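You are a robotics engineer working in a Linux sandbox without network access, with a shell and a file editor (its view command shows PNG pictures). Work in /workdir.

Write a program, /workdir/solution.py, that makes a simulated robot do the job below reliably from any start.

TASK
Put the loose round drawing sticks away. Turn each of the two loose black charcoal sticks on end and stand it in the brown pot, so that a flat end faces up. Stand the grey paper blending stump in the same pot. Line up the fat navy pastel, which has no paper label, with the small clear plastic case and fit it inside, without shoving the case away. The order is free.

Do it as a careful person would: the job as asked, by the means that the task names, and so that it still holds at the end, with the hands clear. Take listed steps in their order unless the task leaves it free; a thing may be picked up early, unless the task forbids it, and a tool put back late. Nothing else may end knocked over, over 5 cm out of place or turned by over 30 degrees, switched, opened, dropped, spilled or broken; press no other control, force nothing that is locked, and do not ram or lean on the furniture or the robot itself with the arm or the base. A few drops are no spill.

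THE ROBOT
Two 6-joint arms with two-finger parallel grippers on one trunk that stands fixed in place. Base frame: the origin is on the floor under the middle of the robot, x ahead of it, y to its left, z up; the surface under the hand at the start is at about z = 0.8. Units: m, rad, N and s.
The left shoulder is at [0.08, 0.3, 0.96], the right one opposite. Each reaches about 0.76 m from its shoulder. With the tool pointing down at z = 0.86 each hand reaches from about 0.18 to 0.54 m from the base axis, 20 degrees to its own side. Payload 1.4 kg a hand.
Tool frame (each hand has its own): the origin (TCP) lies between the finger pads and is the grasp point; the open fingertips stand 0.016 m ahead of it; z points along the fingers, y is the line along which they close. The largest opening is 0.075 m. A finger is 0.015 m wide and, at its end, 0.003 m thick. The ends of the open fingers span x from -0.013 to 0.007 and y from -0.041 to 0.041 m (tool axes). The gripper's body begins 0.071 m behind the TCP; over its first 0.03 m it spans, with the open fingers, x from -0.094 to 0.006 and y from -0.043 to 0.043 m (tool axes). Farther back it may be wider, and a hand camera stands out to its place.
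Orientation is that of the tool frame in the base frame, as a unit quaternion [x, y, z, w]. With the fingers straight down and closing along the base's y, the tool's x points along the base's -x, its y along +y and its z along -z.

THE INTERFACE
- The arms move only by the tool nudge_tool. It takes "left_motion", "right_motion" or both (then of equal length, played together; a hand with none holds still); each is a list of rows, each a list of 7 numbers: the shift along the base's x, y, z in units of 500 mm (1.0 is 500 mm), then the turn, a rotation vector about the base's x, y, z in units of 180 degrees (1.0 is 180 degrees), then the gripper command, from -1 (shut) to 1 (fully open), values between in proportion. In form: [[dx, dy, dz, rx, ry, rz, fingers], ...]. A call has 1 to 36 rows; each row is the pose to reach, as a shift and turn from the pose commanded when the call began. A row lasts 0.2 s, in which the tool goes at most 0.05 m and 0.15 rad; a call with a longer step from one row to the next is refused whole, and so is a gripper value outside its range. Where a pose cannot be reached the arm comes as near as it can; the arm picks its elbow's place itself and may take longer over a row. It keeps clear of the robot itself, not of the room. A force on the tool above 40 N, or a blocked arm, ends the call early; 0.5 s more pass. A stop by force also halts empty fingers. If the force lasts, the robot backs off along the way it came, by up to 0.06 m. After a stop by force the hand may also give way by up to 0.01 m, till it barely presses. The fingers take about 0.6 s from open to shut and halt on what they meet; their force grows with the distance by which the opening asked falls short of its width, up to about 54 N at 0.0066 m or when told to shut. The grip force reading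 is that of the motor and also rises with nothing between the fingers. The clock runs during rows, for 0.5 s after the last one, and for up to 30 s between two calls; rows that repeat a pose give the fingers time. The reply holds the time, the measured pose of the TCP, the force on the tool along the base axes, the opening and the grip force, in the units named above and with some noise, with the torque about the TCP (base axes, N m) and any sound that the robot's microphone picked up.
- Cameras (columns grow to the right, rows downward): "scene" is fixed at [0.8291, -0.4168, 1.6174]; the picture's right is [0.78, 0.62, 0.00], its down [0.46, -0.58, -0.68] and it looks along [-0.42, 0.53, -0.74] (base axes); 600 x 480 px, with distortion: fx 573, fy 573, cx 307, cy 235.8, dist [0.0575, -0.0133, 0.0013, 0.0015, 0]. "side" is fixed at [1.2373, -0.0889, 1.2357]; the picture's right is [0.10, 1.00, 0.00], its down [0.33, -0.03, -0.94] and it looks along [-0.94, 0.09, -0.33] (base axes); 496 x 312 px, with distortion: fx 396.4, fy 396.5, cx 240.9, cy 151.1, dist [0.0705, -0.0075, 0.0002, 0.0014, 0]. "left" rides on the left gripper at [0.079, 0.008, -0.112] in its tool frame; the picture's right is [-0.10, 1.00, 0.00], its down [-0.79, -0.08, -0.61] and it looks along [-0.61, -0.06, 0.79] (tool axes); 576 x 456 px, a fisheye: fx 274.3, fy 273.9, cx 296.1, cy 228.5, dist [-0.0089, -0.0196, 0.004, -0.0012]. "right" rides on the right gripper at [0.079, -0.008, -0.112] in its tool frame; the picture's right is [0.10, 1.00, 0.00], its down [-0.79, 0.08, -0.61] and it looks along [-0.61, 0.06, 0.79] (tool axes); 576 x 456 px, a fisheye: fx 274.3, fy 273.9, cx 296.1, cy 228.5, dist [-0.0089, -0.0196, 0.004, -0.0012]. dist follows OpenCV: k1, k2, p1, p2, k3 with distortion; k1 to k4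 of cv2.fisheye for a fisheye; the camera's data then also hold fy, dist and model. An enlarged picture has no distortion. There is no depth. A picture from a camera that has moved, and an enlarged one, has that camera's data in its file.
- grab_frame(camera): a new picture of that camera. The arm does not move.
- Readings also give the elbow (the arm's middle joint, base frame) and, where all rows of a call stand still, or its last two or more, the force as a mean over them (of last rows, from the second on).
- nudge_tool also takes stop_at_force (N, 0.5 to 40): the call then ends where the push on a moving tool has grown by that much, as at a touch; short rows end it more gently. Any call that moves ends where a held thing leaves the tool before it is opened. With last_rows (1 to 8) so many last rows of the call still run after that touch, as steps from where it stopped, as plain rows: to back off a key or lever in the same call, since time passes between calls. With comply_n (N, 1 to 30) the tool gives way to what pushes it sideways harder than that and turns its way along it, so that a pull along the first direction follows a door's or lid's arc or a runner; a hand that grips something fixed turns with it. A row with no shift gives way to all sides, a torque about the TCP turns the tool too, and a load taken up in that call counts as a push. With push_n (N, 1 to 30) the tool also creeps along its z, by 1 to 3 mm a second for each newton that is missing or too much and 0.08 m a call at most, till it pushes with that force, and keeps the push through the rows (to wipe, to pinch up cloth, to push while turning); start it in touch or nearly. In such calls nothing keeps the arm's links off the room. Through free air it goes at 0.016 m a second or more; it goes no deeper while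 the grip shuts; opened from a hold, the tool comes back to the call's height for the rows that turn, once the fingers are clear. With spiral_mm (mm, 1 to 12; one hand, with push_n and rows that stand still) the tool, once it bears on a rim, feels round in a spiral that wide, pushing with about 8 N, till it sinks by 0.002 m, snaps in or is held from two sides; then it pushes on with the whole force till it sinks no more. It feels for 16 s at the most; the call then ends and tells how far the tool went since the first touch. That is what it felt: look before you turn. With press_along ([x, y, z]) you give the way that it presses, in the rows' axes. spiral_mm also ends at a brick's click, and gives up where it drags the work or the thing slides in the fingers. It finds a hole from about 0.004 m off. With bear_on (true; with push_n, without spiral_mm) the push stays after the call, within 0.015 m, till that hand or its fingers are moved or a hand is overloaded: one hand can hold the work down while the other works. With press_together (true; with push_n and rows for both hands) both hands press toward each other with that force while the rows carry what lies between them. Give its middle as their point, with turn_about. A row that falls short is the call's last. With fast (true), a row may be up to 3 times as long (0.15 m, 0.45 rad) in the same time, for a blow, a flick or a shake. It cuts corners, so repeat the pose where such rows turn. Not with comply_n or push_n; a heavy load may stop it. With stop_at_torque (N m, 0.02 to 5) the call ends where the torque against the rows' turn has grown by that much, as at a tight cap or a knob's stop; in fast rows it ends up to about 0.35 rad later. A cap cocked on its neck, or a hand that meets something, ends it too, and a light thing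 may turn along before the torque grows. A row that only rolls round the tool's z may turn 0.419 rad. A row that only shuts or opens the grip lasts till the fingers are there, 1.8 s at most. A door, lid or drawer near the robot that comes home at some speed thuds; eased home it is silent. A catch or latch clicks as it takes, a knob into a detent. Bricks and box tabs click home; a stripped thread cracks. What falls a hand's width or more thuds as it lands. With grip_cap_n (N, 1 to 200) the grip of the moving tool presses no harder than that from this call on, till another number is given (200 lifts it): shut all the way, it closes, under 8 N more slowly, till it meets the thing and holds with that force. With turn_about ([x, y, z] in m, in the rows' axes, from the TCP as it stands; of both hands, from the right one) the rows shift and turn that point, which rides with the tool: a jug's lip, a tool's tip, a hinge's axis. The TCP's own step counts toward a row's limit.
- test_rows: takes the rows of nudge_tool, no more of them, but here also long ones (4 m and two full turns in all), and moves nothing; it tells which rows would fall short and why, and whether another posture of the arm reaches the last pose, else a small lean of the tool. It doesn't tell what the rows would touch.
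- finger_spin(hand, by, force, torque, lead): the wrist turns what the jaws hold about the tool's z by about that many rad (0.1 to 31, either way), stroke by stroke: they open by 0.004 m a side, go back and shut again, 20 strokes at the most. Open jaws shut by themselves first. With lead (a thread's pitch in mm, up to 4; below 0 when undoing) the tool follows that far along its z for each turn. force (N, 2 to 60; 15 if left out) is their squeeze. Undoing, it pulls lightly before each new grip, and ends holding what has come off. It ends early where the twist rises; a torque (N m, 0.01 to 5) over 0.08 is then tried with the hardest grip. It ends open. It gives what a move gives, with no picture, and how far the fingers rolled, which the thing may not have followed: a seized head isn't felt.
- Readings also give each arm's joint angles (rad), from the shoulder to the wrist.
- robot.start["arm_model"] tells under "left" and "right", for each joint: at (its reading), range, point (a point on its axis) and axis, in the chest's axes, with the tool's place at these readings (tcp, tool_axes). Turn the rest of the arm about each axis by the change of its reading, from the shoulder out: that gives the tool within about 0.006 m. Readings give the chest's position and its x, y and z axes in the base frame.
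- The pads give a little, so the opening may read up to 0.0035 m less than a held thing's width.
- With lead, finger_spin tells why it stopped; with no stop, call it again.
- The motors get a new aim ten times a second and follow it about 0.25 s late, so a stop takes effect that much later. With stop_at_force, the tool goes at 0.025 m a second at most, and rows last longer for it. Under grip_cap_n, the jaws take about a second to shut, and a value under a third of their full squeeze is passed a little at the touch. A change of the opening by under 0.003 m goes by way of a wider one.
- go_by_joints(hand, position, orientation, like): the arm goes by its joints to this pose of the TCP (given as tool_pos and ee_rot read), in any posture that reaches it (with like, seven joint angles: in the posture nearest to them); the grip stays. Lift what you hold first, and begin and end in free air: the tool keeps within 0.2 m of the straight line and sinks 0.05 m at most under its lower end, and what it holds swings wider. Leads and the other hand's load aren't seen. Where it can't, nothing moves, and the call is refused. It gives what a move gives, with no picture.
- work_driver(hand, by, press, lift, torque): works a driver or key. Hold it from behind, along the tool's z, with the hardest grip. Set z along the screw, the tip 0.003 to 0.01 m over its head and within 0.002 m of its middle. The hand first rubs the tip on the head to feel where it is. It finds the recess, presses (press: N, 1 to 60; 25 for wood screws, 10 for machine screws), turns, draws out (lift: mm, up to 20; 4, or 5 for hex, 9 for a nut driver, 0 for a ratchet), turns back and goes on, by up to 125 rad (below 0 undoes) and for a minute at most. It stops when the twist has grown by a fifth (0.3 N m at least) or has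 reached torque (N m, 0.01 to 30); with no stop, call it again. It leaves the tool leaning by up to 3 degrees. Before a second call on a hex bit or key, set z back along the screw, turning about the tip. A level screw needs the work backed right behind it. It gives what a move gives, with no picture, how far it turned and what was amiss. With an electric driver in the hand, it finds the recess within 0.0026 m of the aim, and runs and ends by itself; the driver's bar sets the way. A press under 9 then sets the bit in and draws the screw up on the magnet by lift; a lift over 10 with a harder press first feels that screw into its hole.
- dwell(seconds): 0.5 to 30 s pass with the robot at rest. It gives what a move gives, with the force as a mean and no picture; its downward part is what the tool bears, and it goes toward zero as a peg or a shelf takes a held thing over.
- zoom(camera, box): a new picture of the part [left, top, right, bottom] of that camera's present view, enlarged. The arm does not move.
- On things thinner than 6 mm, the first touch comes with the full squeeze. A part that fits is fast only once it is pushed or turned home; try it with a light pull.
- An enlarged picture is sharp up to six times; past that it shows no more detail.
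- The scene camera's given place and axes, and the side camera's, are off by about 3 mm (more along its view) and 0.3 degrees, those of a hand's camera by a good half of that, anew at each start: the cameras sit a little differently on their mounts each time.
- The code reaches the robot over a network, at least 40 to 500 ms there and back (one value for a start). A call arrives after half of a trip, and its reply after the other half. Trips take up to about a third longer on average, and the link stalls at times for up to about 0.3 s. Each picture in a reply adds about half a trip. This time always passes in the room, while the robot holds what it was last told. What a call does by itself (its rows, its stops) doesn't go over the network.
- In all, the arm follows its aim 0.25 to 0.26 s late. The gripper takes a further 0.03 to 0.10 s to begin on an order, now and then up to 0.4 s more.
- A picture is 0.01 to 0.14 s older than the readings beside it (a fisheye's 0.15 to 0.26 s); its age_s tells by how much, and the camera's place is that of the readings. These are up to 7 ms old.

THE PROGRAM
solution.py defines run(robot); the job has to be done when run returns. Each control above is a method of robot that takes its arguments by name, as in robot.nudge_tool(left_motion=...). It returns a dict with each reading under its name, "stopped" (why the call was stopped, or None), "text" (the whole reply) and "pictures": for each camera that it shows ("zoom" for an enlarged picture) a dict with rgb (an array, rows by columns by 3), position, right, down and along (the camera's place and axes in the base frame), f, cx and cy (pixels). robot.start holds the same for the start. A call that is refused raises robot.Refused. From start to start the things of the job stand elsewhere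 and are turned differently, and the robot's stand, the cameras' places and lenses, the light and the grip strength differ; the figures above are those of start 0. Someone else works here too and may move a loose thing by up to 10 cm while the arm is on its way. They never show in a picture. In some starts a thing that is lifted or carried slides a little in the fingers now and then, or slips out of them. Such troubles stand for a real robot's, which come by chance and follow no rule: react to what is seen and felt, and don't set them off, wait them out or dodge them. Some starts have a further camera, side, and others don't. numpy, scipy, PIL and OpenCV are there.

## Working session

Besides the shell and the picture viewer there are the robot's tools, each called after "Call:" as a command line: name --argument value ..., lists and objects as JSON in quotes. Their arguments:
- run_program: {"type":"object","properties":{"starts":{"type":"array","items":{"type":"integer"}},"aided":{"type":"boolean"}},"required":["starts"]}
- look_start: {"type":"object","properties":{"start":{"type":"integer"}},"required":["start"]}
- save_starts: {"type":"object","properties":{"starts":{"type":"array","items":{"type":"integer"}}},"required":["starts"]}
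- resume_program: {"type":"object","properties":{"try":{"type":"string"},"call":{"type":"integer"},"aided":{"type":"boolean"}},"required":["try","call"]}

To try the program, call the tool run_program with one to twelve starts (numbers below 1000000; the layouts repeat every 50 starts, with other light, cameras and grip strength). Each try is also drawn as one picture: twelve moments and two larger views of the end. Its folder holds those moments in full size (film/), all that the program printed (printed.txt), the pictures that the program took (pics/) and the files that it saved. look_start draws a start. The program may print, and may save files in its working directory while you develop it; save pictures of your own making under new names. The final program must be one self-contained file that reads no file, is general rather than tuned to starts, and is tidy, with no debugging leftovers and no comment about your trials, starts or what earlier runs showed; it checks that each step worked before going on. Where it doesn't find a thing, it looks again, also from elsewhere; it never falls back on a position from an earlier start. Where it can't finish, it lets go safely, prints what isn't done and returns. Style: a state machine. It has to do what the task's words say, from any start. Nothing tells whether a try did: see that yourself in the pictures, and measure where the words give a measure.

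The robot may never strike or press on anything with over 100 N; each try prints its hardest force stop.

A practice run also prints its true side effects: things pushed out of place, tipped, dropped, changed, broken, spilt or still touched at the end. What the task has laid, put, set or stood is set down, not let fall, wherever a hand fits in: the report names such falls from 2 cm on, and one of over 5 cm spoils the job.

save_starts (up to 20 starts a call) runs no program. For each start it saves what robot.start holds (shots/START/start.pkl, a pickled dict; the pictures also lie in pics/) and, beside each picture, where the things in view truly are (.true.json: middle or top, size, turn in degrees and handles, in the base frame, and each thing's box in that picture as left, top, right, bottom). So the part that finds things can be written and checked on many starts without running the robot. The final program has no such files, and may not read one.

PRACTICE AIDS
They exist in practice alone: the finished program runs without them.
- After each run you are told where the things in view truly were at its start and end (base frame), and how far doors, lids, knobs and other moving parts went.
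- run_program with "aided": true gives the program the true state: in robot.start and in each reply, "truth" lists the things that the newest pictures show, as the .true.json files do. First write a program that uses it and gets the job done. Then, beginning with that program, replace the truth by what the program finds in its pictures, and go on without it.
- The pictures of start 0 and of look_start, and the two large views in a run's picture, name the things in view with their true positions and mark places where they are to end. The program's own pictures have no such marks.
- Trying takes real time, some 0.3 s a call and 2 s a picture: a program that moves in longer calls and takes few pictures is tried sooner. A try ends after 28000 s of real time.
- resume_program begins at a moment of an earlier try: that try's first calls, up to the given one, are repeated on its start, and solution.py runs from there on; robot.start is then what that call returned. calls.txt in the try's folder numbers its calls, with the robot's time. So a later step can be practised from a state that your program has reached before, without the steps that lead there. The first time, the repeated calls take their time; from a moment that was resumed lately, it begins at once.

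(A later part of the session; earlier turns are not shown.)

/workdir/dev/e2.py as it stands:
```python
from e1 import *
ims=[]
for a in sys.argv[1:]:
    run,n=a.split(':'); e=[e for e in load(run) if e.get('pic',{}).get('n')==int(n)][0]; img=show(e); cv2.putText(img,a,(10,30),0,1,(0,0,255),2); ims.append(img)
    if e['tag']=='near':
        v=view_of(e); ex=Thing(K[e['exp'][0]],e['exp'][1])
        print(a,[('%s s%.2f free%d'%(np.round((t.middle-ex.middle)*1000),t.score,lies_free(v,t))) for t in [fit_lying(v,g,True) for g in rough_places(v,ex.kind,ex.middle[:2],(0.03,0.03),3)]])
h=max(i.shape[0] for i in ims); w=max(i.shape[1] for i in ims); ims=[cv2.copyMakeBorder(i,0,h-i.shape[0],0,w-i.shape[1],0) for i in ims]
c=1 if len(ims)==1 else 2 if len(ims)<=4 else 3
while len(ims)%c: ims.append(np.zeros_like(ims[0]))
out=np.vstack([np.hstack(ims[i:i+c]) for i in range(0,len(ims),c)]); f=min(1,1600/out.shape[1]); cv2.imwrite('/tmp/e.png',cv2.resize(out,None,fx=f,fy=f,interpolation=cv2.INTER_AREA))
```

View /tmp/e.png

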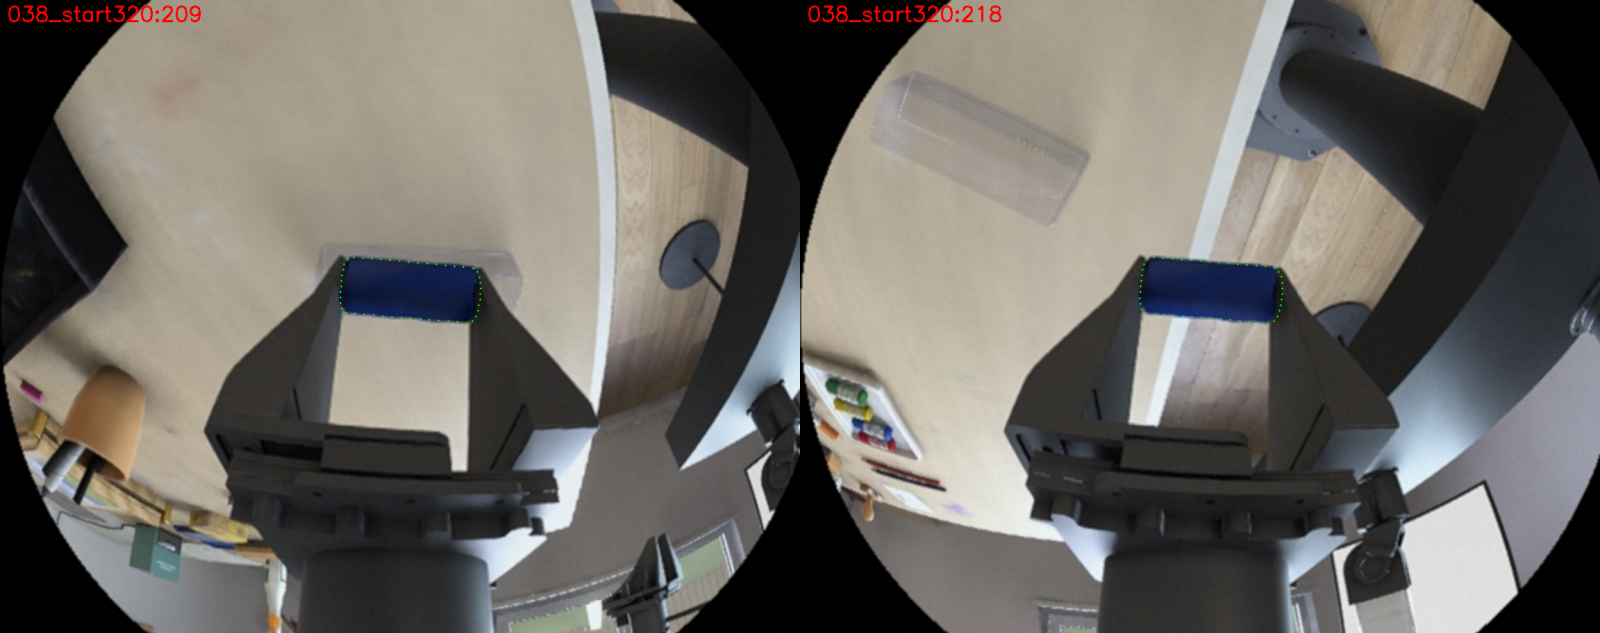

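Call:
run_program --starts '[320,317,401,403,408,409,411,418,419,426,428,431]' --aided true

```text
start 320: the program ran to its end; ended at 377 s after 162 calls; force stops 1, the hardest at 40 N; side effects: none; picture: runs/054_start320/film.png
truly, at the start (base frame, m): charcoal stick middle [0.55, 0.16, 0.805], turned -90.0 degrees; brush water pot middle [0.73, 0.042, 0.842], turned -101.0 degrees; charcoal stick middle [0.507, 0.241, 0.805], turned -71.0 degrees; paper blending stump middle [0.361, 0.168, 0.807], turned -167.0 degrees; fat pastel middle [0.422, -0.07, 0.811], turned 79.0 degrees; clear case top [0.428, 0.024, 0.804], turned 157.0 degrees; square pastel middle [0.61, -0.404, 0.815], turned -90.0 degrees; green working pastel middle [0.644, 0.277, 0.812], turned -7.0 degrees; blue working pastel middle [0.644, 0.349, 0.812], turned -7.0 degrees; pastel dish middle [0.65, 0.33, 0.807], turned -94.0 degrees; yellow working pastel middle [0.656, 0.313, 0.812], turned -1.0 degrees; square pastel middle [0.61, -0.451, 0.815], turned -90.0 degrees; red working pastel middle [0.656, 0.385, 0.812], turned -1.0 degrees; square pastel middle [0.63, -0.45, 0.815], turned -90.0 degrees; clear pastel case middle [0.428, 0.024, 0.813], turned 157.0 degrees; square pastel middle [0.61, -0.498, 0.815], turned -89.0 degrees
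truly, at the end (base frame, m): charcoal stick middle [0.725, 0.02, 0.865], turned 97.0 degrees; brush water pot middle [0.73, 0.042, 0.842], turned -101.0 degrees; charcoal stick middle [0.736, 0.021, 0.864], turned 99.0 degrees; paper blending stump middle [0.752, 0.033, 0.874], turned -48.0 degrees; fat pastel middle [0.426, -0.069, 0.811], turned 78.0 degrees; clear case top [0.426, 0.022, 0.804], turned 154.0 degrees; square pastel middle [0.61, -0.451, 0.815], turned -90.0 degrees; square pastel middle [0.61, -0.404, 0.815], turned -90.0 degrees; square pastel middle [0.61, -0.498, 0.815], turned -89.0 degrees; square pastel middle [0.61, -0.544, 0.815], turned -90.0 degrees; square pastel middle [0.63, -0.45, 0.815], turned -90.0 degrees; square pastel middle [0.63, -0.404, 0.815], turned -89.0 degrees; square pastel middle [0.63, -0.498, 0.814], turned -90.0 degrees; square pastel middle [0.61, -0.592, 0.815], turned -90.0 degrees; square pastel middle [0.63, -0.545, 0.814], turned -90.0 degrees; square pastel middle [0.65, -0.45, 0.815], turned -90.0 degrees
STOP 136 stopped in row 18 (right hand): the force on the tool passed its limit at 40 N (
Not done: the navy pastel is not seen to lie in its case
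ap gr st ap gr st ap ap gr st ap gr al re la ap t=377

start 317: the program ran to its end; ended at 337 s after 173 calls; force stops 0; side effects: none; picture: runs/054_start317/film.png
truly, at the start (base frame, m): charcoal stick middle [0.503, 0.033, 0.805], turned -58.0 degrees; brush water pot middle [0.762, 0.044, 0.842], turned -7.0 degrees; charcoal stick middle [0.404, -0.025, 0.805], turned 54.0 degrees; paper blending stump middle [0.336, 0.155, 0.807], turned -114.0 degrees; fat pastel middle [0.299, -0.052, 0.811], turned 85.0 degrees; clear case top [0.377, -0.187, 0.804], turned -120.0 degrees; clear pastel case middle [0.377, -0.187, 0.813], turned -120.0 degrees; blue working pastel middle [0.594, 0.249, 0.812], turned -7.0 degrees; red working pastel middle [0.606, 0.285, 0.812], turned -1.0 degrees; pastel dish middle [0.6, 0.23, 0.807], turned -94.0 degrees; yellow working pastel middle [0.606, 0.213, 0.812], turned -1.0 degrees; green working pastel middle [0.594, 0.177, 0.812], turned -7.0 degrees; square pastel middle [0.56, -0.504, 0.815], turned -90.0 degrees; sanguine pastel pencil middle [0.64, 0.42, 0.804], turned -2.0 degrees; square pastel middle [0.58, -0.504, 0.815], turned -89.0 degrees; indigo pastel pencil middle [0.64, 0.455, 0.804], turned 2.0 degrees
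truly, at the end (base frame, m): charcoal stick middle [0.762, 0.025, 0.862], turned -38.0 degrees; brush water pot middle [0.762, 0.044, 0.842], turned -7.0 degrees; charcoal stick middle [0.779, 0.058, 0.865], turned 58.0 degrees; paper blending stump middle [0.78, 0.043, 0.87], turned -171.0 degrees; fat pastel middle [0.375, -0.192, 0.815], turned 61.0 degrees; clear case top [0.377, -0.187, 0.804], turned -119.0 degrees; clear pastel case middle [0.377, -0.187, 0.813], turned -119.0 degrees; square pastel middle [0.56, -0.504, 0.815], turned -90.0 degrees; square pastel middle [0.56, -0.551, 0.815], turned -90.0 degrees; square pastel middle [0.58, -0.504, 0.815], turned -89.0 degrees; square pastel middle [0.56, -0.598, 0.815], turned -89.0 degrees; square pastel middle [0.58, -0.55, 0.815], turned -90.0 degrees; square pastel middle [0.56, -0.644, 0.815], turned -90.0 degrees; square pastel middle [0.58, -0.598, 0.814], turned -90.0 degrees; square pastel middle [0.6, -0.503, 0.815], turned -90.0 degrees; square pastel middle [0.6, -0.55, 0.815], turned -90.0 degrees
Everything is put away.
ap gr st ap gr st ap gr st la ap gr st ap gr al in t=331

start 401: the program ran to its end; ended at 348 s after 183 calls; force stops 0; side effects: none; picture: runs/054_start401/film.png
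truly, at the start (base frame, m): charcoal stick middle [0.568, 0.087, 0.805], turned 169.0 degrees; brush water pot middle [0.75, 0.021, 0.842], turned 144.0 degrees; charcoal stick middle [0.537, -0.037, 0.805], turned 128.0 degrees; paper blending stump middle [0.468, 0.15, 0.807], turned 94.0 degrees; fat pastel middle [0.377, 0.007, 0.811], turned 63.0 degrees; clear case top [0.455, -0.234, 0.804], turned 172.0 degrees; clear pastel case middle [0.455, -0.234, 0.813], turned 172.0 degrees; blue working pastel middle [0.694, 0.249, 0.812], turned -7.0 degrees; red working pastel middle [0.706, 0.285, 0.812], turned -1.0 degrees; pastel dish middle [0.7, 0.23, 0.807], turned -94.0 degrees; yellow working pastel middle [0.706, 0.213, 0.812], turned -1.0 degrees; green working pastel middle [0.694, 0.177, 0.812], turned -7.0 degrees; sanguine pastel pencil middle [0.74, 0.42, 0.804], turned -2.0 degrees; square pastel middle [0.66, -0.551, 0.815], turned -90.0 degrees; indigo pastel pencil middle [0.74, 0.455, 0.804], turned 2.0 degrees; square pastel middle [0.68, -0.55, 0.815], turned -90.0 degrees
truly, at the end (base frame, m): charcoal stick middle [0.756, 0.027, 0.866], turned -64.0 degrees; brush water pot middle [0.75, 0.021, 0.842], turned 144.0 degrees; charcoal stick middle [0.729, 0.023, 0.864], turned 161.0 degrees; paper blending stump middle [0.752, -0.001, 0.873], turned -96.0 degrees; fat pastel middle [0.453, -0.235, 0.815], turned -9.0 degrees; clear case top [0.454, -0.234, 0.804], turned 171.0 degrees; clear pastel case middle [0.454, -0.234, 0.813], turned 171.0 degrees
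Everything is put away.
ap gr st ap gr st ap gr al in ap gr la ap gr st t=344

start 403: the program ran to its end; ended at 302 s after 164 calls; force stops 0; side effects: none; picture: runs/054_start403/film.png
truly, at the start (base frame, m): charcoal stick middle [0.502, 0.041, 0.805], turned 122.0 degrees; brush water pot middle [0.744, 0.005, 0.842], turned 67.0 degrees; charcoal stick middle [0.455, 0.162, 0.805], turned -20.0 degrees; paper blending stump middle [0.433, -0.009, 0.807], turned 86.0 degrees; fat pastel middle [0.311, -0.136, 0.811], turned 79.0 degrees; clear case top [0.432, -0.256, 0.804], turned -179.0 degrees; clear pastel case middle [0.432, -0.256, 0.813], turned -179.0 degrees; blue working pastel middle [0.594, 0.249, 0.812], turned -7.0 degrees; red working pastel middle [0.606, 0.285, 0.812], turned -1.0 degrees; pastel dish middle [0.6, 0.23, 0.807], turned -94.0 degrees; yellow working pastel middle [0.606, 0.213, 0.812], turned -1.0 degrees; green working pastel middle [0.594, 0.177, 0.812], turned -7.0 degrees; square pastel middle [0.56, -0.504, 0.815], turned -90.0 degrees; sanguine pastel pencil middle [0.64, 0.42, 0.804], turned -2.0 degrees; square pastel middle [0.58, -0.504, 0.815], turned -89.0 degrees; square pastel middle [0.6, -0.503, 0.815], turned -90.0 degrees
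truly, at the end (base frame, m): charcoal stick middle [0.745, 0.03, 0.866], turned -112.0 degrees; brush water pot middle [0.744, 0.005, 0.842], turned 67.0 degrees; charcoal stick middle [0.754, -0.013, 0.864], turned 144.0 degrees; paper blending stump middle [0.765, 0.009, 0.872], turned -1.0 degrees; fat pastel middle [0.432, -0.257, 0.815], turned 2.0 degrees; clear case top [0.432, -0.256, 0.804], turned -179.0 degrees; clear pastel case middle [0.432, -0.256, 0.813], turned -179.0 degrees; square pastel middle [0.56, -0.504, 0.815], turned -90.0 degrees; square pastel middle [0.56, -0.551, 0.815], turned -90.0 degrees; square pastel middle [0.58, -0.504, 0.815], turned -89.0 degrees; square pastel middle [0.56, -0.598, 0.815], turned -89.0 degrees; square pastel middle [0.58, -0.55, 0.815], turned -90.0 degrees; square pastel middle [0.6, -0.503, 0.815], turned -90.0 degrees; square pastel middle [0.58, -0.598, 0.814], turned -90.0 degrees; square pastel middle [0.56, -0.644, 0.815], turned -90.0 degrees; square pastel middle [0.6, -0.55, 0.815], turned -90.0 degrees
Everything is put away.
ap gr st ap gr st ap ap gr st ap gr al in t=298

start 408: the program ran to its end; ended at 355 s after 171 calls; force stops 0; side effects: none; picture: runs/054_start408/film.png
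truly, at the start (base frame, m): charcoal stick middle [0.547, 0.033, 0.805], turned -62.0 degrees; brush water pot middle [0.721, -0.009, 0.842], turned -155.0 degrees; charcoal stick middle [0.457, 0.11, 0.805], turned -97.0 degrees; paper blending stump middle [0.366, 0.225, 0.807], turned -149.0 degrees; fat pastel middle [0.385, 0.004, 0.811], turned -135.0 degrees; clear case top [0.359, -0.105, 0.804], turned -154.0 degrees; clear pastel case middle [0.359, -0.105, 0.813], turned -154.0 degrees; blue working pastel middle [0.644, 0.299, 0.812], turned -7.0 degrees; pastel dish middle [0.65, 0.28, 0.807], turned -94.0 degrees; green working pastel middle [0.644, 0.227, 0.812], turned -7.0 degrees; square pastel middle [0.61, -0.454, 0.815], turned -90.0 degrees; red working pastel middle [0.656, 0.335, 0.812], turned -1.0 degrees; yellow working pastel middle [0.656, 0.263, 0.812], turned -1.0 degrees; square pastel middle [0.63, -0.454, 0.815], turned -89.0 degrees; square pastel middle [0.61, -0.501, 0.815], turned -90.0 degrees; square pastel middle [0.65, -0.453, 0.815], turned -90.0 degrees
truly, at the end (base frame, m): charcoal stick middle [0.732, -0.01, 0.859], turned 3.0 degrees; brush water pot middle [0.721, -0.009, 0.842], turned -155.0 degrees; charcoal stick middle [0.74, 0.003, 0.865], turned -149.0 degrees; paper blending stump middle [0.727, -0.031, 0.874], turned 95.0 degrees; fat pastel middle [0.36, -0.103, 0.815], turned -154.0 degrees; clear case top [0.359, -0.105, 0.804], turned -154.0 degrees; clear pastel case middle [0.359, -0.105, 0.813], turned -154.0 degrees; square pastel middle [0.61, -0.454, 0.815], turned -90.0 degrees; square pastel middle [0.61, -0.501, 0.815], turned -90.0 degrees; square pastel middle [0.61, -0.548, 0.815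], turned -89.0 degrees; square pastel middle [0.63, -0.454, 0.815], turned -89.0 degrees; square pastel middle [0.63, -0.5, 0.815], turned -90.0 degrees; square pastel middle [0.61, -0.594, 0.815], turned -90.0 degrees; square pastel middle [0.63, -0.548, 0.814], turned -90.0 degrees; square pastel middle [0.65, -0.453, 0.815], turned -90.0 degrees; square pastel middle [0.61, -0.642, 0.815], turned -90.0 degrees
Everything is put away.
ap gr st ap gr st ap gr al in ap gr la ap gr st t=350

start 409: the program ran to its end; ended at 377 s after 199 calls; force stops 0; side effects: none; picture: runs/054_start409/film.png
truly, at the start (base frame, m): charcoal stick middle [0.493, 0.051, 0.805], turned -59.0 degrees; brush water pot middle [0.593, 0.026, 0.842], turned -4.0 degrees; charcoal stick middle [0.441, 0.229, 0.805], turned 121.0 degrees; paper blending stump middle [0.303, 0.22, 0.807], turned 40.0 degrees; fat pastel middle [0.359, -0.161, 0.811], turned -10.0 degrees; clear case top [0.4, 0.005, 0.804], turned -97.0 degrees; square pastel middle [0.56, -0.404, 0.815], turned -90.0 degrees; green working pastel middle [0.594, 0.277, 0.812], turned -7.0 degrees; blue working pastel middle [0.594, 0.349, 0.812], turned -7.0 degrees; square pastel middle [0.58, -0.404, 0.815], turned -89.0 degrees; yellow working pastel middle [0.606, 0.313, 0.812], turned -1.0 degrees; pastel dish middle [0.6, 0.33, 0.807], turned -94.0 degrees; square pastel middle [0.56, -0.451, 0.815], turned -90.0 degrees; red working pastel middle [0.606, 0.385, 0.812], turned -1.0 degrees; square pastel middle [0.58, -0.45, 0.815], turned -90.0 degrees; square pastel middle [0.56, -0.498, 0.815], turned -89.0 degrees
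truly, at the end (base frame, m): charcoal stick middle [0.595, 0.035, 0.866], turned -175.0 degrees; brush water pot middle [0.593, 0.026, 0.842], turned -4.0 degrees; charcoal stick middle [0.606, 0.018, 0.861], turned -28.0 degrees; paper blending stump middle [0.599, 0.009, 0.868], turned -28.0 degrees; fat pastel middle [0.398, -0.002, 0.815], turned -95.0 degrees; clear case top [0.398, 0.006, 0.804], turned -96.0 degrees; square pastel middle [0.56, -0.498, 0.815], turned -89.0 degrees; square pastel middle [0.56, -0.451, 0.815], turned -90.0 degrees; square pastel middle [0.56, -0.544, 0.815], turned -90.0 degrees; square pastel middle [0.56, -0.404, 0.815], turned -90.0 degrees; square pastel middle [0.56, -0.592, 0.815], turned -90.0 degrees; square pastel middle [0.58, -0.498, 0.814], turned -90.0 degrees; square pastel middle [0.58, -0.45, 0.815], turned -90.0 degrees; square pastel middle [0.58, -0.545, 0.814], turned -90.0 degrees; square pastel middle [0.58, -0.404, 0.815], turned -89.0 degrees; square pastel middle [0.58, -0.592, 0.815], turned -90.0 degrees
Everything is put away.
ap ap gr st ap gr st ap gr la ap gr st ap gr al in t=372

start 411: the program ran to its end; ended at 417 s after 215 calls; force stops 0; side effects: none; picture: runs/054_start411/film.png
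truly, at the start (base frame, m): charcoal stick middle [0.52, 0.101, 0.805], turned -122.0 degrees; brush water pot middle [0.723, 0.083, 0.842], turned 93.0 degrees; charcoal stick middle [0.348, 0.167, 0.805], turned 171.0 degrees; paper blending stump middle [0.386, 0.302, 0.807], turned 120.0 degrees; fat pastel middle [0.521, -0.01, 0.811], turned -140.0 degrees; clear case top [0.395, -0.138, 0.804], turned 59.0 degrees; clear pastel case middle [0.395, -0.138, 0.813], turned 59.0 degrees; square pastel middle [0.61, -0.404, 0.815], turned -90.0 degrees; green working pastel middle [0.644, 0.277, 0.812], turned -7.0 degrees; square pastel middle [0.63, -0.404, 0.815], turned -89.0 degrees; blue working pastel middle [0.644, 0.349, 0.812], turned -7.0 degrees; square pastel middle [0.61, -0.451, 0.815], turned -90.0 degrees; pastel dish middle [0.65, 0.33, 0.807], turned -94.0 degrees; yellow working pastel middle [0.656, 0.313, 0.812], turned -1.0 degrees; square pastel middle [0.65, -0.403, 0.815], turned -90.0 degrees; red working pastel middle [0.656, 0.385, 0.812], turned -1.0 degrees
truly, at the end (base frame, m): charcoal stick middle [0.741, 0.085, 0.862], turned -34.0 degrees; brush water pot middle [0.723, 0.083, 0.842], turned 93.0 degrees; charcoal stick middle [0.705, 0.079, 0.863], turned -169.0 degrees; paper blending stump middle [0.724, 0.059, 0.875], turned 112.0 degrees; fat pastel middle [0.391, -0.136, 0.815], turned -116.0 degrees; clear case top [0.391, -0.134, 0.804], turned 63.0 degrees; clear pastel case middle [0.391, -0.134, 0.813], turned 63.0 degrees; square pastel middle [0.61, -0.451, 0.815], turned -90.0 degrees; square pastel middle [0.61, -0.498, 0.815], turned -89.0 degrees; square pastel middle [0.61, -0.404, 0.815], turned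 -90.0 degrees; square pastel middle [0.63, -0.45, 0.815], turned -90.0 degrees; square pastel middle [0.63, -0.498, 0.814], turned -90.0 degrees; square pastel middle [0.63, -0.404, 0.815], turned -89.0 degrees
Everything is put away.
ap gr st ap gr st la ap gr st ap gr st ap gr al in al in al in t=414

start 418: the program ran to its end; ended at 292 s after 155 calls; force stops 0; side effects: none; picture: runs/054_start418/film.png
truly, at the start (base frame, m): charcoal stick middle [0.516, 0.151, 0.805], turned 85.0 degrees; brush water pot middle [0.652, 0.037, 0.842], turned -104.0 degrees; charcoal stick middle [0.357, 0.218, 0.805], turned -68.0 degrees; paper blending stump middle [0.365, 0.063, 0.807], turned 6.0 degrees; fat pastel middle [0.386, -0.064, 0.811], turned -140.0 degrees; clear case top [0.536, 0.014, 0.804], turned 6.0 degrees; square pastel middle [0.61, -0.404, 0.815], turned -90.0 degrees; green working pastel middle [0.644, 0.277, 0.812], turned -7.0 degrees; blue working pastel middle [0.644, 0.349, 0.812], turned -7.0 degrees; square pastel middle [0.63, -0.404, 0.815], turned -89.0 degrees; pastel dish middle [0.65, 0.33, 0.807], turned -94.0 degrees; yellow working pastel middle [0.656, 0.313, 0.812], turned -1.0 degrees; square pastel middle [0.61, -0.451, 0.815], turned -90.0 degrees; red working pastel middle [0.656, 0.385, 0.812], turned -1.0 degrees; square pastel middle [0.65, -0.403, 0.815], turned -90.0 degrees; square pastel middle [0.63, -0.45, 0.815], turned -90.0 degrees
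truly, at the end (base frame, m): charcoal stick middle [0.658, 0.018, 0.866], turned 114.0 degrees; brush water pot middle [0.652, 0.037, 0.842], turned -104.0 degrees; charcoal stick middle [0.665, 0.054, 0.864], turned 56.0 degrees; paper blending stump middle [0.667, 0.034, 0.867], turned 16.0 degrees; fat pastel middle [0.539, 0.014, 0.815], turned -172.0 degrees; clear case top [0.536, 0.015, 0.804], turned 8.0 degrees; square pastel middle [0.61, -0.451, 0.815], turned -90.0 degrees; square pastel middle [0.61, -0.498, 0.815], turned -89.0 degrees; square pastel middle [0.61, -0.404, 0.815], turned -90.0 degrees; square pastel middle [0.61, -0.544, 0.815], turned -90.0 degrees; square pastel middle [0.61, -0.592, 0.815], turned -90.0 degrees; square pastel middle [0.63, -0.45, 0.815], turned -90.0 degrees; square pastel middle [0.63, -0.498, 0.814], turned -90.0 degrees; square pastel middle [0.63, -0.404, 0.815], turned -89.0 degrees; square pastel middle [0.63, -0.545, 0.814], turned -90.0 degrees; square pastel middle [0.63, -0.592, 0.815], turned -90.0 degrees
Everything is put away.
ap gr st ap gr st ap gr st ap gr al in t=286

start 419: the program ran to its end; ended at 314 s after 147 calls; force stops 0; side effects: none; picture: runs/054_start419/film.png
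truly, at the start (base frame, m): charcoal stick middle [0.573, 0.12, 0.805], turned 84.0 degrees; brush water pot middle [0.684, 0.036, 0.842], turned -116.0 degrees; charcoal stick middle [0.508, 0.168, 0.805], turned 71.0 degrees; paper blending stump middle [0.428, 0.037, 0.807], turned 22.0 degrees; fat pastel middle [0.441, -0.206, 0.811], turned 19.0 degrees; clear case top [0.503, -0.08, 0.804], turned -41.0 degrees; clear pastel case middle [0.503, -0.08, 0.813], turned -41.0 degrees; blue working pastel middle [0.694, 0.299, 0.812], turned -7.0 degrees; square pastel middle [0.66, -0.454, 0.815], turned -90.0 degrees; green working pastel middle [0.694, 0.227, 0.812], turned -7.0 degrees; pastel dish middle [0.7, 0.28, 0.807], turned -94.0 degrees; red working pastel middle [0.706, 0.335, 0.812], turned -1.0 degrees; yellow working pastel middle [0.706, 0.263, 0.812], turned -1.0 degrees; square pastel middle [0.68, -0.454, 0.815], turned -89.0 degrees; square pastel middle [0.66, -0.501, 0.815], turned -90.0 degrees; square pastel middle [0.68, -0.5, 0.815], turned -90.0 degrees
truly, at the end (base frame, m): charcoal stick middle [0.685, 0.012, 0.865], turned -92.0 degrees; brush water pot middle [0.684, 0.036, 0.842], turned -116.0 degrees; charcoal stick middle [0.698, 0.054, 0.865], turned 43.0 degrees; paper blending stump middle [0.706, 0.031, 0.873], turned 169.0 degrees; fat pastel middle [0.503, -0.08, 0.815], turned 139.0 degrees; clear case top [0.502, -0.08, 0.804], turned -42.0 degrees
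Everything is put away.
ap gr st ap gr st ap gr st ap gr al in t=308

start 426: the program ran to its end; ended at 317 s after 176 calls; force stops 0; side effects: none; picture: runs/054_start426/film.png
truly, at the start (base frame, m): charcoal stick middle [0.533, 0.008, 0.805], turned -81.0 degrees; brush water pot middle [0.75, 0.029, 0.842], turned 102.0 degrees; charcoal stick middle [0.513, 0.194, 0.805], turned 57.0 degrees; paper blending stump middle [0.345, 0.221, 0.807], turned -131.0 degrees; fat pastel middle [0.398, -0.12, 0.811], turned 88.0 degrees; clear case top [0.485, -0.173, 0.804], turned -160.0 degrees; clear pastel case middle [0.485, -0.173, 0.813], turned -160.0 degrees; blue working pastel middle [0.644, 0.299, 0.812], turned -7.0 degrees; green working pastel middle [0.644, 0.227, 0.812], turned -7.0 degrees; pastel dish middle [0.65, 0.28, 0.807], turned -94.0 degrees; red working pastel middle [0.656, 0.335, 0.812], turned -1.0 degrees; yellow working pastel middle [0.656, 0.263, 0.812], turned -1.0 degrees; square pastel middle [0.61, -0.454, 0.815], turned -90.0 degrees; square pastel middle [0.63, -0.454, 0.815], turned -89.0 degrees; square pastel middle [0.61, -0.501, 0.815], turned -90.0 degrees; square pastel middle [0.65, -0.453, 0.815], turned -90.0 degrees
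truly, at the end (base frame, m): charcoal stick middle [0.736, 0.011, 0.865], turned -136.0 degrees; brush water pot middle [0.75, 0.029, 0.842], turned 102.0 degrees; charcoal stick middle [0.772, 0.031, 0.864], turned 148.0 degrees; paper blending stump middle [0.764, 0.012, 0.872], turned 127.0 degrees; fat pastel middle [0.485, -0.175, 0.815], turned 20.0 degrees; clear case top [0.485, -0.174, 0.804], turned -160.0 degrees; square pastel middle [0.61, -0.454, 0.815], turned -90.0 degrees; square pastel middle [0.61, -0.501, 0.815], turned -90.0 degrees; square pastel middle [0.61, -0.548, 0.815], turned -89.0 degrees; clear pastel case middle [0.485, -0.174, 0.813], turned -160.0 degrees; square pastel middle [0.61, -0.594, 0.815], turned -90.0 degrees; square pastel middle [0.63, -0.454, 0.815], turned -89.0 degrees; square pastel middle [0.63, -0.5, 0.815], turned -90.0 degrees; square pastel middle [0.63, -0.548, 0.814], turned -90.0 degrees; square pastel middle [0.61, -0.642, 0.815], turned -90.0 degrees
Everything is put away.
ap gr st ap gr st ap gr st ap gr al in t=312

start 428: the program ran to its end; ended at 293 s after 141 calls; force stops 0; side effects: none; picture: runs/054_start428/film.png
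truly, at the start (base frame, m): charcoal stick middle [0.486, 0.129, 0.805], turned 96.0 degrees; brush water pot middle [0.702, 0.031, 0.842], turned 9.0 degrees; charcoal stick middle [0.454, -0.03, 0.805], turned -83.0 degrees; paper blending stump middle [0.388, 0.075, 0.807], turned -85.0 degrees; fat pastel middle [0.34, -0.09, 0.811], turned 18.0 degrees; clear case top [0.412, -0.182, 0.804], turned 98.0 degrees; clear pastel case middle [0.412, -0.182, 0.813], turned 98.0 degrees; blue working pastel middle [0.594, 0.299, 0.812], turned -7.0 degrees; pastel dish middle [0.6, 0.28, 0.807], turned -94.0 degrees; green working pastel middle [0.594, 0.227, 0.812], turned -7.0 degrees; yellow working pastel middle [0.606, 0.263, 0.812], turned -1.0 degrees; red working pastel middle [0.606, 0.335, 0.812], turned -1.0 degrees; square pastel middle [0.56, -0.454, 0.815], turned -90.0 degrees; square pastel middle [0.58, -0.454, 0.815], turned -89.0 degrees; square pastel middle [0.6, -0.453, 0.815], turned -90.0 degrees; square pastel middle [0.56, -0.501, 0.815], turned -90.0 degrees
truly, at the end (base frame, m): charcoal stick middle [0.722, 0.046, 0.866], turned 20.0 degrees; brush water pot middle [0.702, 0.031, 0.842], turned 9.0 degrees; charcoal stick middle [0.722, 0.025, 0.862], turned 38.0 degrees; paper blending stump middle [0.71, 0.03, 0.876], turned 133.0 degrees; fat pastel middle [0.413, -0.183, 0.815], turned 97.0 degrees; clear case top [0.412, -0.182, 0.804], turned 97.0 degrees; square pastel middle [0.56, -0.501, 0.815], turned -90.0 degrees; square pastel middle [0.56, -0.454, 0.815], turned -90.0 degrees; square pastel middle [0.56, -0.548, 0.815], turned -89.0 degrees; clear pastel case middle [0.412, -0.182, 0.813], turned 97.0 degrees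; square pastel middle [0.56, -0.594, 0.815], turned -90.0 degrees; square pastel middle [0.58, -0.5, 0.815], turned -90.0 degrees; square pastel middle [0.58, -0.454, 0.815], turned -89.0 degrees; square pastel middle [0.58, -0.548, 0.814], turned -90.0 degrees; square pastel middle [0.56, -0.642, 0.815], turned -90.0 degrees; square pastel middle [0.58, -0.595, 0.814], turned -90.0 degrees
Everything is put away.
ap gr st ap gr st ap gr st ap gr al in t=287

start 431: the program ran to its end; ended at 302 s after 146 calls; force stops 0; side effects: none; picture: runs/054_start431/film.png
truly, at the start (base frame, m): charcoal stick middle [0.529, 0.179, 0.805], turned -98.0 degrees; brush water pot middle [0.779, 0.129, 0.842], turned 69.0 degrees; charcoal stick middle [0.358, 0.11, 0.805], turned 166.0 degrees; paper blending stump middle [0.336, 0.249, 0.807], turned 123.0 degrees; fat pastel middle [0.361, -0.089, 0.811], turned -26.0 degrees; clear case top [0.514, -0.147, 0.804], turned 60.0 degrees; clear pastel case middle [0.514, -0.147, 0.813], turned 60.0 degrees; square pastel middle [0.61, -0.404, 0.815], turned -90.0 degrees; green working pastel middle [0.644, 0.277, 0.812], turned -7.0 degrees; blue working pastel middle [0.644, 0.349, 0.812], turned -7.0 degrees; square pastel middle [0.63, -0.404, 0.815], turned -89.0 degrees; pastel dish middle [0.65, 0.33, 0.807], turned -94.0 degrees; yellow working pastel middle [0.656, 0.313, 0.812], turned -1.0 degrees; square pastel middle [0.61, -0.451, 0.815], turned -90.0 degrees; red working pastel middle [0.656, 0.385, 0.812], turned -1.0 degrees; square pastel middle [0.65, -0.403, 0.815], turned -90.0 degrees
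truly, at the end (base frame, m): charcoal stick middle [0.795, 0.146, 0.865], turned -150.0 degrees; brush water pot middle [0.779, 0.129, 0.842], turned 69.0 degrees; charcoal stick middle [0.793, 0.115, 0.863], turned 168.0 degrees; paper blending stump middle [0.802, 0.125, 0.874], turned 168.0 degrees; fat pastel middle [0.51, -0.146, 0.815], turned -119.0 degrees; clear case top [0.511, -0.145, 0.804], turned 62.0 degrees; square pastel middle [0.61, -0.498, 0.815], turned -89.0 degrees; square pastel middle [0.61, -0.451, 0.815], turned -90.0 degrees; square pastel middle [0.61, -0.544, 0.815], turned -90.0 degrees; square pastel middle [0.61, -0.404, 0.815], turned -90.0 degrees; square pastel middle [0.61, -0.592, 0.815], turned -90.0 degrees; square pastel middle [0.63, -0.45, 0.815], turned -90.0 degrees; square pastel middle [0.63, -0.498, 0.814], turned -90.0 degrees; square pastel middle [0.63, -0.545, 0.814], turned -90.0 degrees; square pastel middle [0.63, -0.404, 0.815], turned -89.0 degrees
Everything is put away.
ap gr st ap gr st ap gr st ap gr al in t=298
```

```bash
cd /workdir; awk '/plan na/{f=1} f' runs/054_start320/log.txt | cut -c1-200 | head -90; grep -n -E '^#(12[5-9]|13[0-9]|14[0-9]|15[0-9]) ' runs/054_start320/moves.txt | cut -c1-260
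```

```text
  plan na 414,-69,812 y81 s0.81 right b5 r0 cost 1.1 
APPROACH #112 t=249
  swing #113 r True to 413,-68,871 miss -5.7,-0.7,-3.2 gap74.9
  near #114 na 435,-42,805 y76 s0.87 d 21.2,26.6,-6.8  T[na 422,-70,811 y79 t0]
GRIP #114 t=262
  settle #117 r True to 434,-41,819 miss -5.1,-4.6,0.1 gap74.9
  settle #121 r True to 426,-39,817 miss 7.1,3.7,-0.5 gap74.9
  settle #125 r True to 425,-42,818 miss -2.2,-1.3,-0.2 gap74.9
  settle #129 r True to 424,-43,819 miss -0.7,-0.4,-0.9 gap74.9
  fingers #131 0 gap 52.1 at 424,-42,818  =>  T[bl 752,33,874 y-48 t105 f802] T[po 730,42,842 y-101 t0]
ALIGN #132 t=300
  swing #133 r True to 419,21,874 miss 32.3,31.8,7.6 gap51.6
  settle #134 r True to 419,21,874 miss 3.4,3.7,1.1 gap51.6
  held #135 -2.3,0.0,11.3 -> -1.7,-0.8,12.4 b0->-0 s0.81  true-in-tool 32,-16,14 wt0  T[na 419,-16,853 y160 t19]
  near #135 None d   T[cl 428,24,813 y157 t0]
  case #135 None  T[cl 428,24,813 y157 t0]
RELOCATE #135 t=309
   STOPPED stopped in row 18 (right hand): the force on the tool passed its limit at 40 N (the readings are from after the stop); the commanded pose is now the measured one
  swing #136 r False to 444,75,908 miss -20.8,-15.9,14.5 gap51.1
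  held #140 -1.7,-0.8,12.4 -> -1.7,-0.8,11.1 b-0->-0 s0.81  true-in-tool 46,-12,15 wt4  T[na 450,40,836 y159 t28]
  near #140 None d   T[cl 428,24,813 y157 t0]
  swing #141 r True to 424,-42,873 miss -6.7,-1.0,9.5 gap51.1
  spot cl cl 368,86,814 y19 s0.50
LAY #146 t=324
  swing #147 r True to 424,-42,863 miss -19.0,-8.5,-11.6 gap51.1
  touch #150 True misread 2.3 miss -2.4,-1.1,0.8
  fingers #151 75 gap 74.6 at 425,-44,815  T[na 426,-71,814 y78 t6] T[cl 426,22,813 y154 t0] =>  T[na 426,-69,811 y78 t3] T[cl 426,22,813 y154 t0]
SURVEY #152 t=342
  swing #154 r True to 220,-470,950 miss -17.9,43.7,-30.3 gap37.2
  spot po po 724,41,842 y0 s0.85
  spot ch 
  spot bl 
  spot na na 418,-68,812 y80 s0.82
  spot cl cl 419,23,814 y154 s0.79
  edge 0.288 stood 3 boxed False things 3
CHOOSE #158 t=355
  plan na 418,-68,812 y80 s0.82 right b-10 r3 cost 1.4 
APPROACH #158 t=355
  swing #159 r True to 413,-66,870 miss -1.5,-2.3,-9.4 gap74.9
  near #160 na 441,-38,813 y73 s0.86 d 22.9,30.1,1.6  T[na 426,-69,811 y78 t3]
CHOOSE #160 t=368
FINISH #160 t=368
  swing #161 r True to 220,-470,950 miss 0.9,-0.8,3.3 gap37.4
79:#125 t286.2 send<go<settle r rows7 cmd 1,1,-0 got 3,2,0 at 427,-41,818 F [1 0 2]  T[bl 752,33,874 y-48 t105 f802] T[po 730,42,842 y-101 t0] | el1.00 G0 
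80:#127 t289.1 send<go<settle r rows7 cmd -3,-2,0 got -5,-4,-0 at 422,-44,818 F [4 1 3]  T[bl 752,33,874 y-48 t105 f802] T[po 730,42,842 y-101 t0] | el1.02 G0 
81:#128 t291.6 send<go<settle r rows8 cmd 3,2,1 got 5,3,2 at 426,-42,820 F [0 0 1]  T[bl 752,33,874 y-48 t105 f802] T[po 730,42,842 y-101 t0] | el1.00 G0 
82:#129 t293.9 send<go<settle r rows7 cmd -2,-1,-1 got -1,-0,0 at 425,-42,820 F [0 0 0]  T[bl 752,33,874 y-48 t105 f802] T[po 730,42,842 y-101 t0] | el0.99 G0 
83:#131 t296.8 send<set_fingers<_set r rows1 cmd 0,0,0 got -1,0,-2 at 424,-42,818 F [ 1 -1  3]  T[bl 752,33,874 y-48 t105 f802] T[po 730,42,842 y-101 t0] | el0.99 G16 
84:#132 t299.8 send<go<rise r rows11 cmd 1,0,65 got 41,23,60 at 465,-19,878 F [-11  -7  -5]  T[na 463,-49,859 y79 t11] T[cl 428,24,813 y157 t0] | el0.81 G20 
85:#133 t305.9 send<swing<align r rows26 cmd -41,31,-4 got -79,8,-12 at 387,-11,866 F [-1 -2 -1]  T[na 391,-44,855 y158 t15] T[cl 428,24,813 y157 t0] | el0.96 G19 
86:#134 t309.2 send<go<settle r rows12 cmd 32,32,7 got 29,28,7 at 416,18,873 F [6 5 0]  T[na 419,-16,853 y160 t19] T[cl 428,24,813 y157 t0] | el0.97 G19 
87:#136 t314.8 send<swing<peer_at_case r rows25 cmd 7,38,24 got 49,73,20 at 464,91,893 F [-23 -23 -12]  T[na 451,40,838 y159 t29] T[cl 428,24,813 y157 t0] | el0.57 G18 stops so far: 1, the hardest at 40 N / stopped in row 18 (right hand): the force on the tool
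88:#141 t323.9 send<swing<relocate r rows25 cmd -27,-125,-0 got -33,-132,-30 at 431,-41,863 F [ 6  2 -2]  T[na 428,-65,852 y78 t3] T[cl 426,22,813 y154 t0] | el0.96 G17 stops so far: 1, the hardest at 40 N
89:#147 t331.7 send<swing<lay r rows14 cmd -8,-2,-1 got 12,8,11 at 443,-33,874 F [-1 -1 -2]  T[na 443,-62,861 y77 t8] T[cl 426,22,813 y154 t0] | el0.91 G17 stops so far: 1, the hardest at 40 N
90:#148 t335.2 send<go<touch_table r rows13 cmd -14,-7,-61 got -16,-8,-55 at 427,-41,820 F [-2 -2  2]  T[na 426,-71,814 y78 t6] T[cl 426,22,813 y154 t0] | el0.94 G17 stops so far: 1, the hardest at 40 N
91:#149 t336.6 send<go<rise r rows3 cmd 0,0,-6 got -0,0,-0 at 427,-41,819 F [3 1 5]  T[na 426,-71,814 y78 t6] T[cl 426,22,813 y154 t0] | el0.94 G17 stops so far: 1, the hardest at 40 N
92:#150 t337.9 send<go<rise r rows2 cmd -0,-0,4 got -0,-0,0 at 427,-41,819 F [ 0 -1  4]  T[na 426,-71,814 y78 t6] T[cl 426,22,813 y154 t0] | el0.94 G17 stops so far: 1, the hardest at 40 N
93:#151 t339.1 send<set_fingers<_set r rows1 cmd 0,0,0 got -2,-3,-2 at 425,-44,818 F [-2 -2  3]  T[na 426,-69,811 y78 t3] T[cl 426,22,813 y154 t0] | el0.95 G0 stops so far: 1, the hardest at 40 N
94:#152 t342.4 send<go<rise r rows12 cmd 18,11,59 got 31,19,41 at 457,-25,859 F [ 1  1 -4]  T[na 426,-69,811 y78 t3] T[cl 426,22,813 y154 t0] | el0.84 G0 stops so far: 1, the hardest at 40 N
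95:#153 t346.5 send<go<rise r rows16 cmd 31,19,15 got 29,19,30 at 485,-6,888 F [-7 -4 -4]  T[na 426,-69,811 y78 t3] T[cl 426,22,813 y154 t0] | el0.73 G0 stops so far: 1, the hardest at 40 N
96:#154 t353.8 send<swing r rows32 cmd -236,-470,105 got -248,-508,92 at 238,-514,980 F [ 1  0 -2]  T[na 426,-69,811 y78 t3] | el1.56 G0 stops so far: 1, the hardest at 40 N
97:#159 t367.6 send<swing<approach r rows28 cmd 192,405,-77 got 177,450,-101 at 414,-64,879 F [ 0 -1  3]  T[na 426,-69,811 y78 t3] T[cl 426,22,813 y154 t0] | el1.34 G0 stops so far: 1, the hardest at 40 N
```

```bash
cd /workdir/dev; python e2.py 054_start320:114 054_start320:135 054_start320:140 054_start320:160; ls ../runs/054_start320 ../runs/054_start320/pics | head -40; sed -n '130,142p' ../runs/054_start320/calls.txt | cut -c1-200
```

```text
054_start320:114 ['[21. 27. -7.] s0.87 free1', '[21. 27. -7.] s0.87 free1', '[21. 27. -7.] s0.87 free1']
054_start320:160 ['[23. 30.  2.] s0.87 free1', '[23. 30.  2.] s0.86 free1', '[23. 30.  2.] s0.86 free1']
../runs/054_start320:
calls.txt
ev.pkl
film
film.png
log.txt
moves.txt
pics
printed.txt
solution.py

../runs/054_start320/pics:
000_left.json
000_left.png
000_right.json
000_right.png
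000_scene.json
000_scene.png
000_side.json
000_side.png
007_scene.json
007_scene.png
008_zoom.json
008_zoom.png
009_zoom.json
009_zoom.png
010_zoom.json
010_zoom.png
012_zoom.json
012_zoom.png
015_left.json
015_left.png
016_left.json
016_left.png
020_left.json
020_left.png
021_left.json
021_left.png
026_left.json
026_left.png
130 294.2 s grab_frame
131 296.8 s nudge_tool
132 299.8 s nudge_tool
133 305.9 s nudge_tool
134 309.2 s nudge_tool
135 309.6 s grab_frame
136 314.8 s nudge_tool
137 315.7 s grab_frame
138 316.2 s grab_frame
139 316.8 s grab_frame
140 317.4 s grab_frame
141 323.9 s nudge_tool
142 324.2 s grab_frame
```

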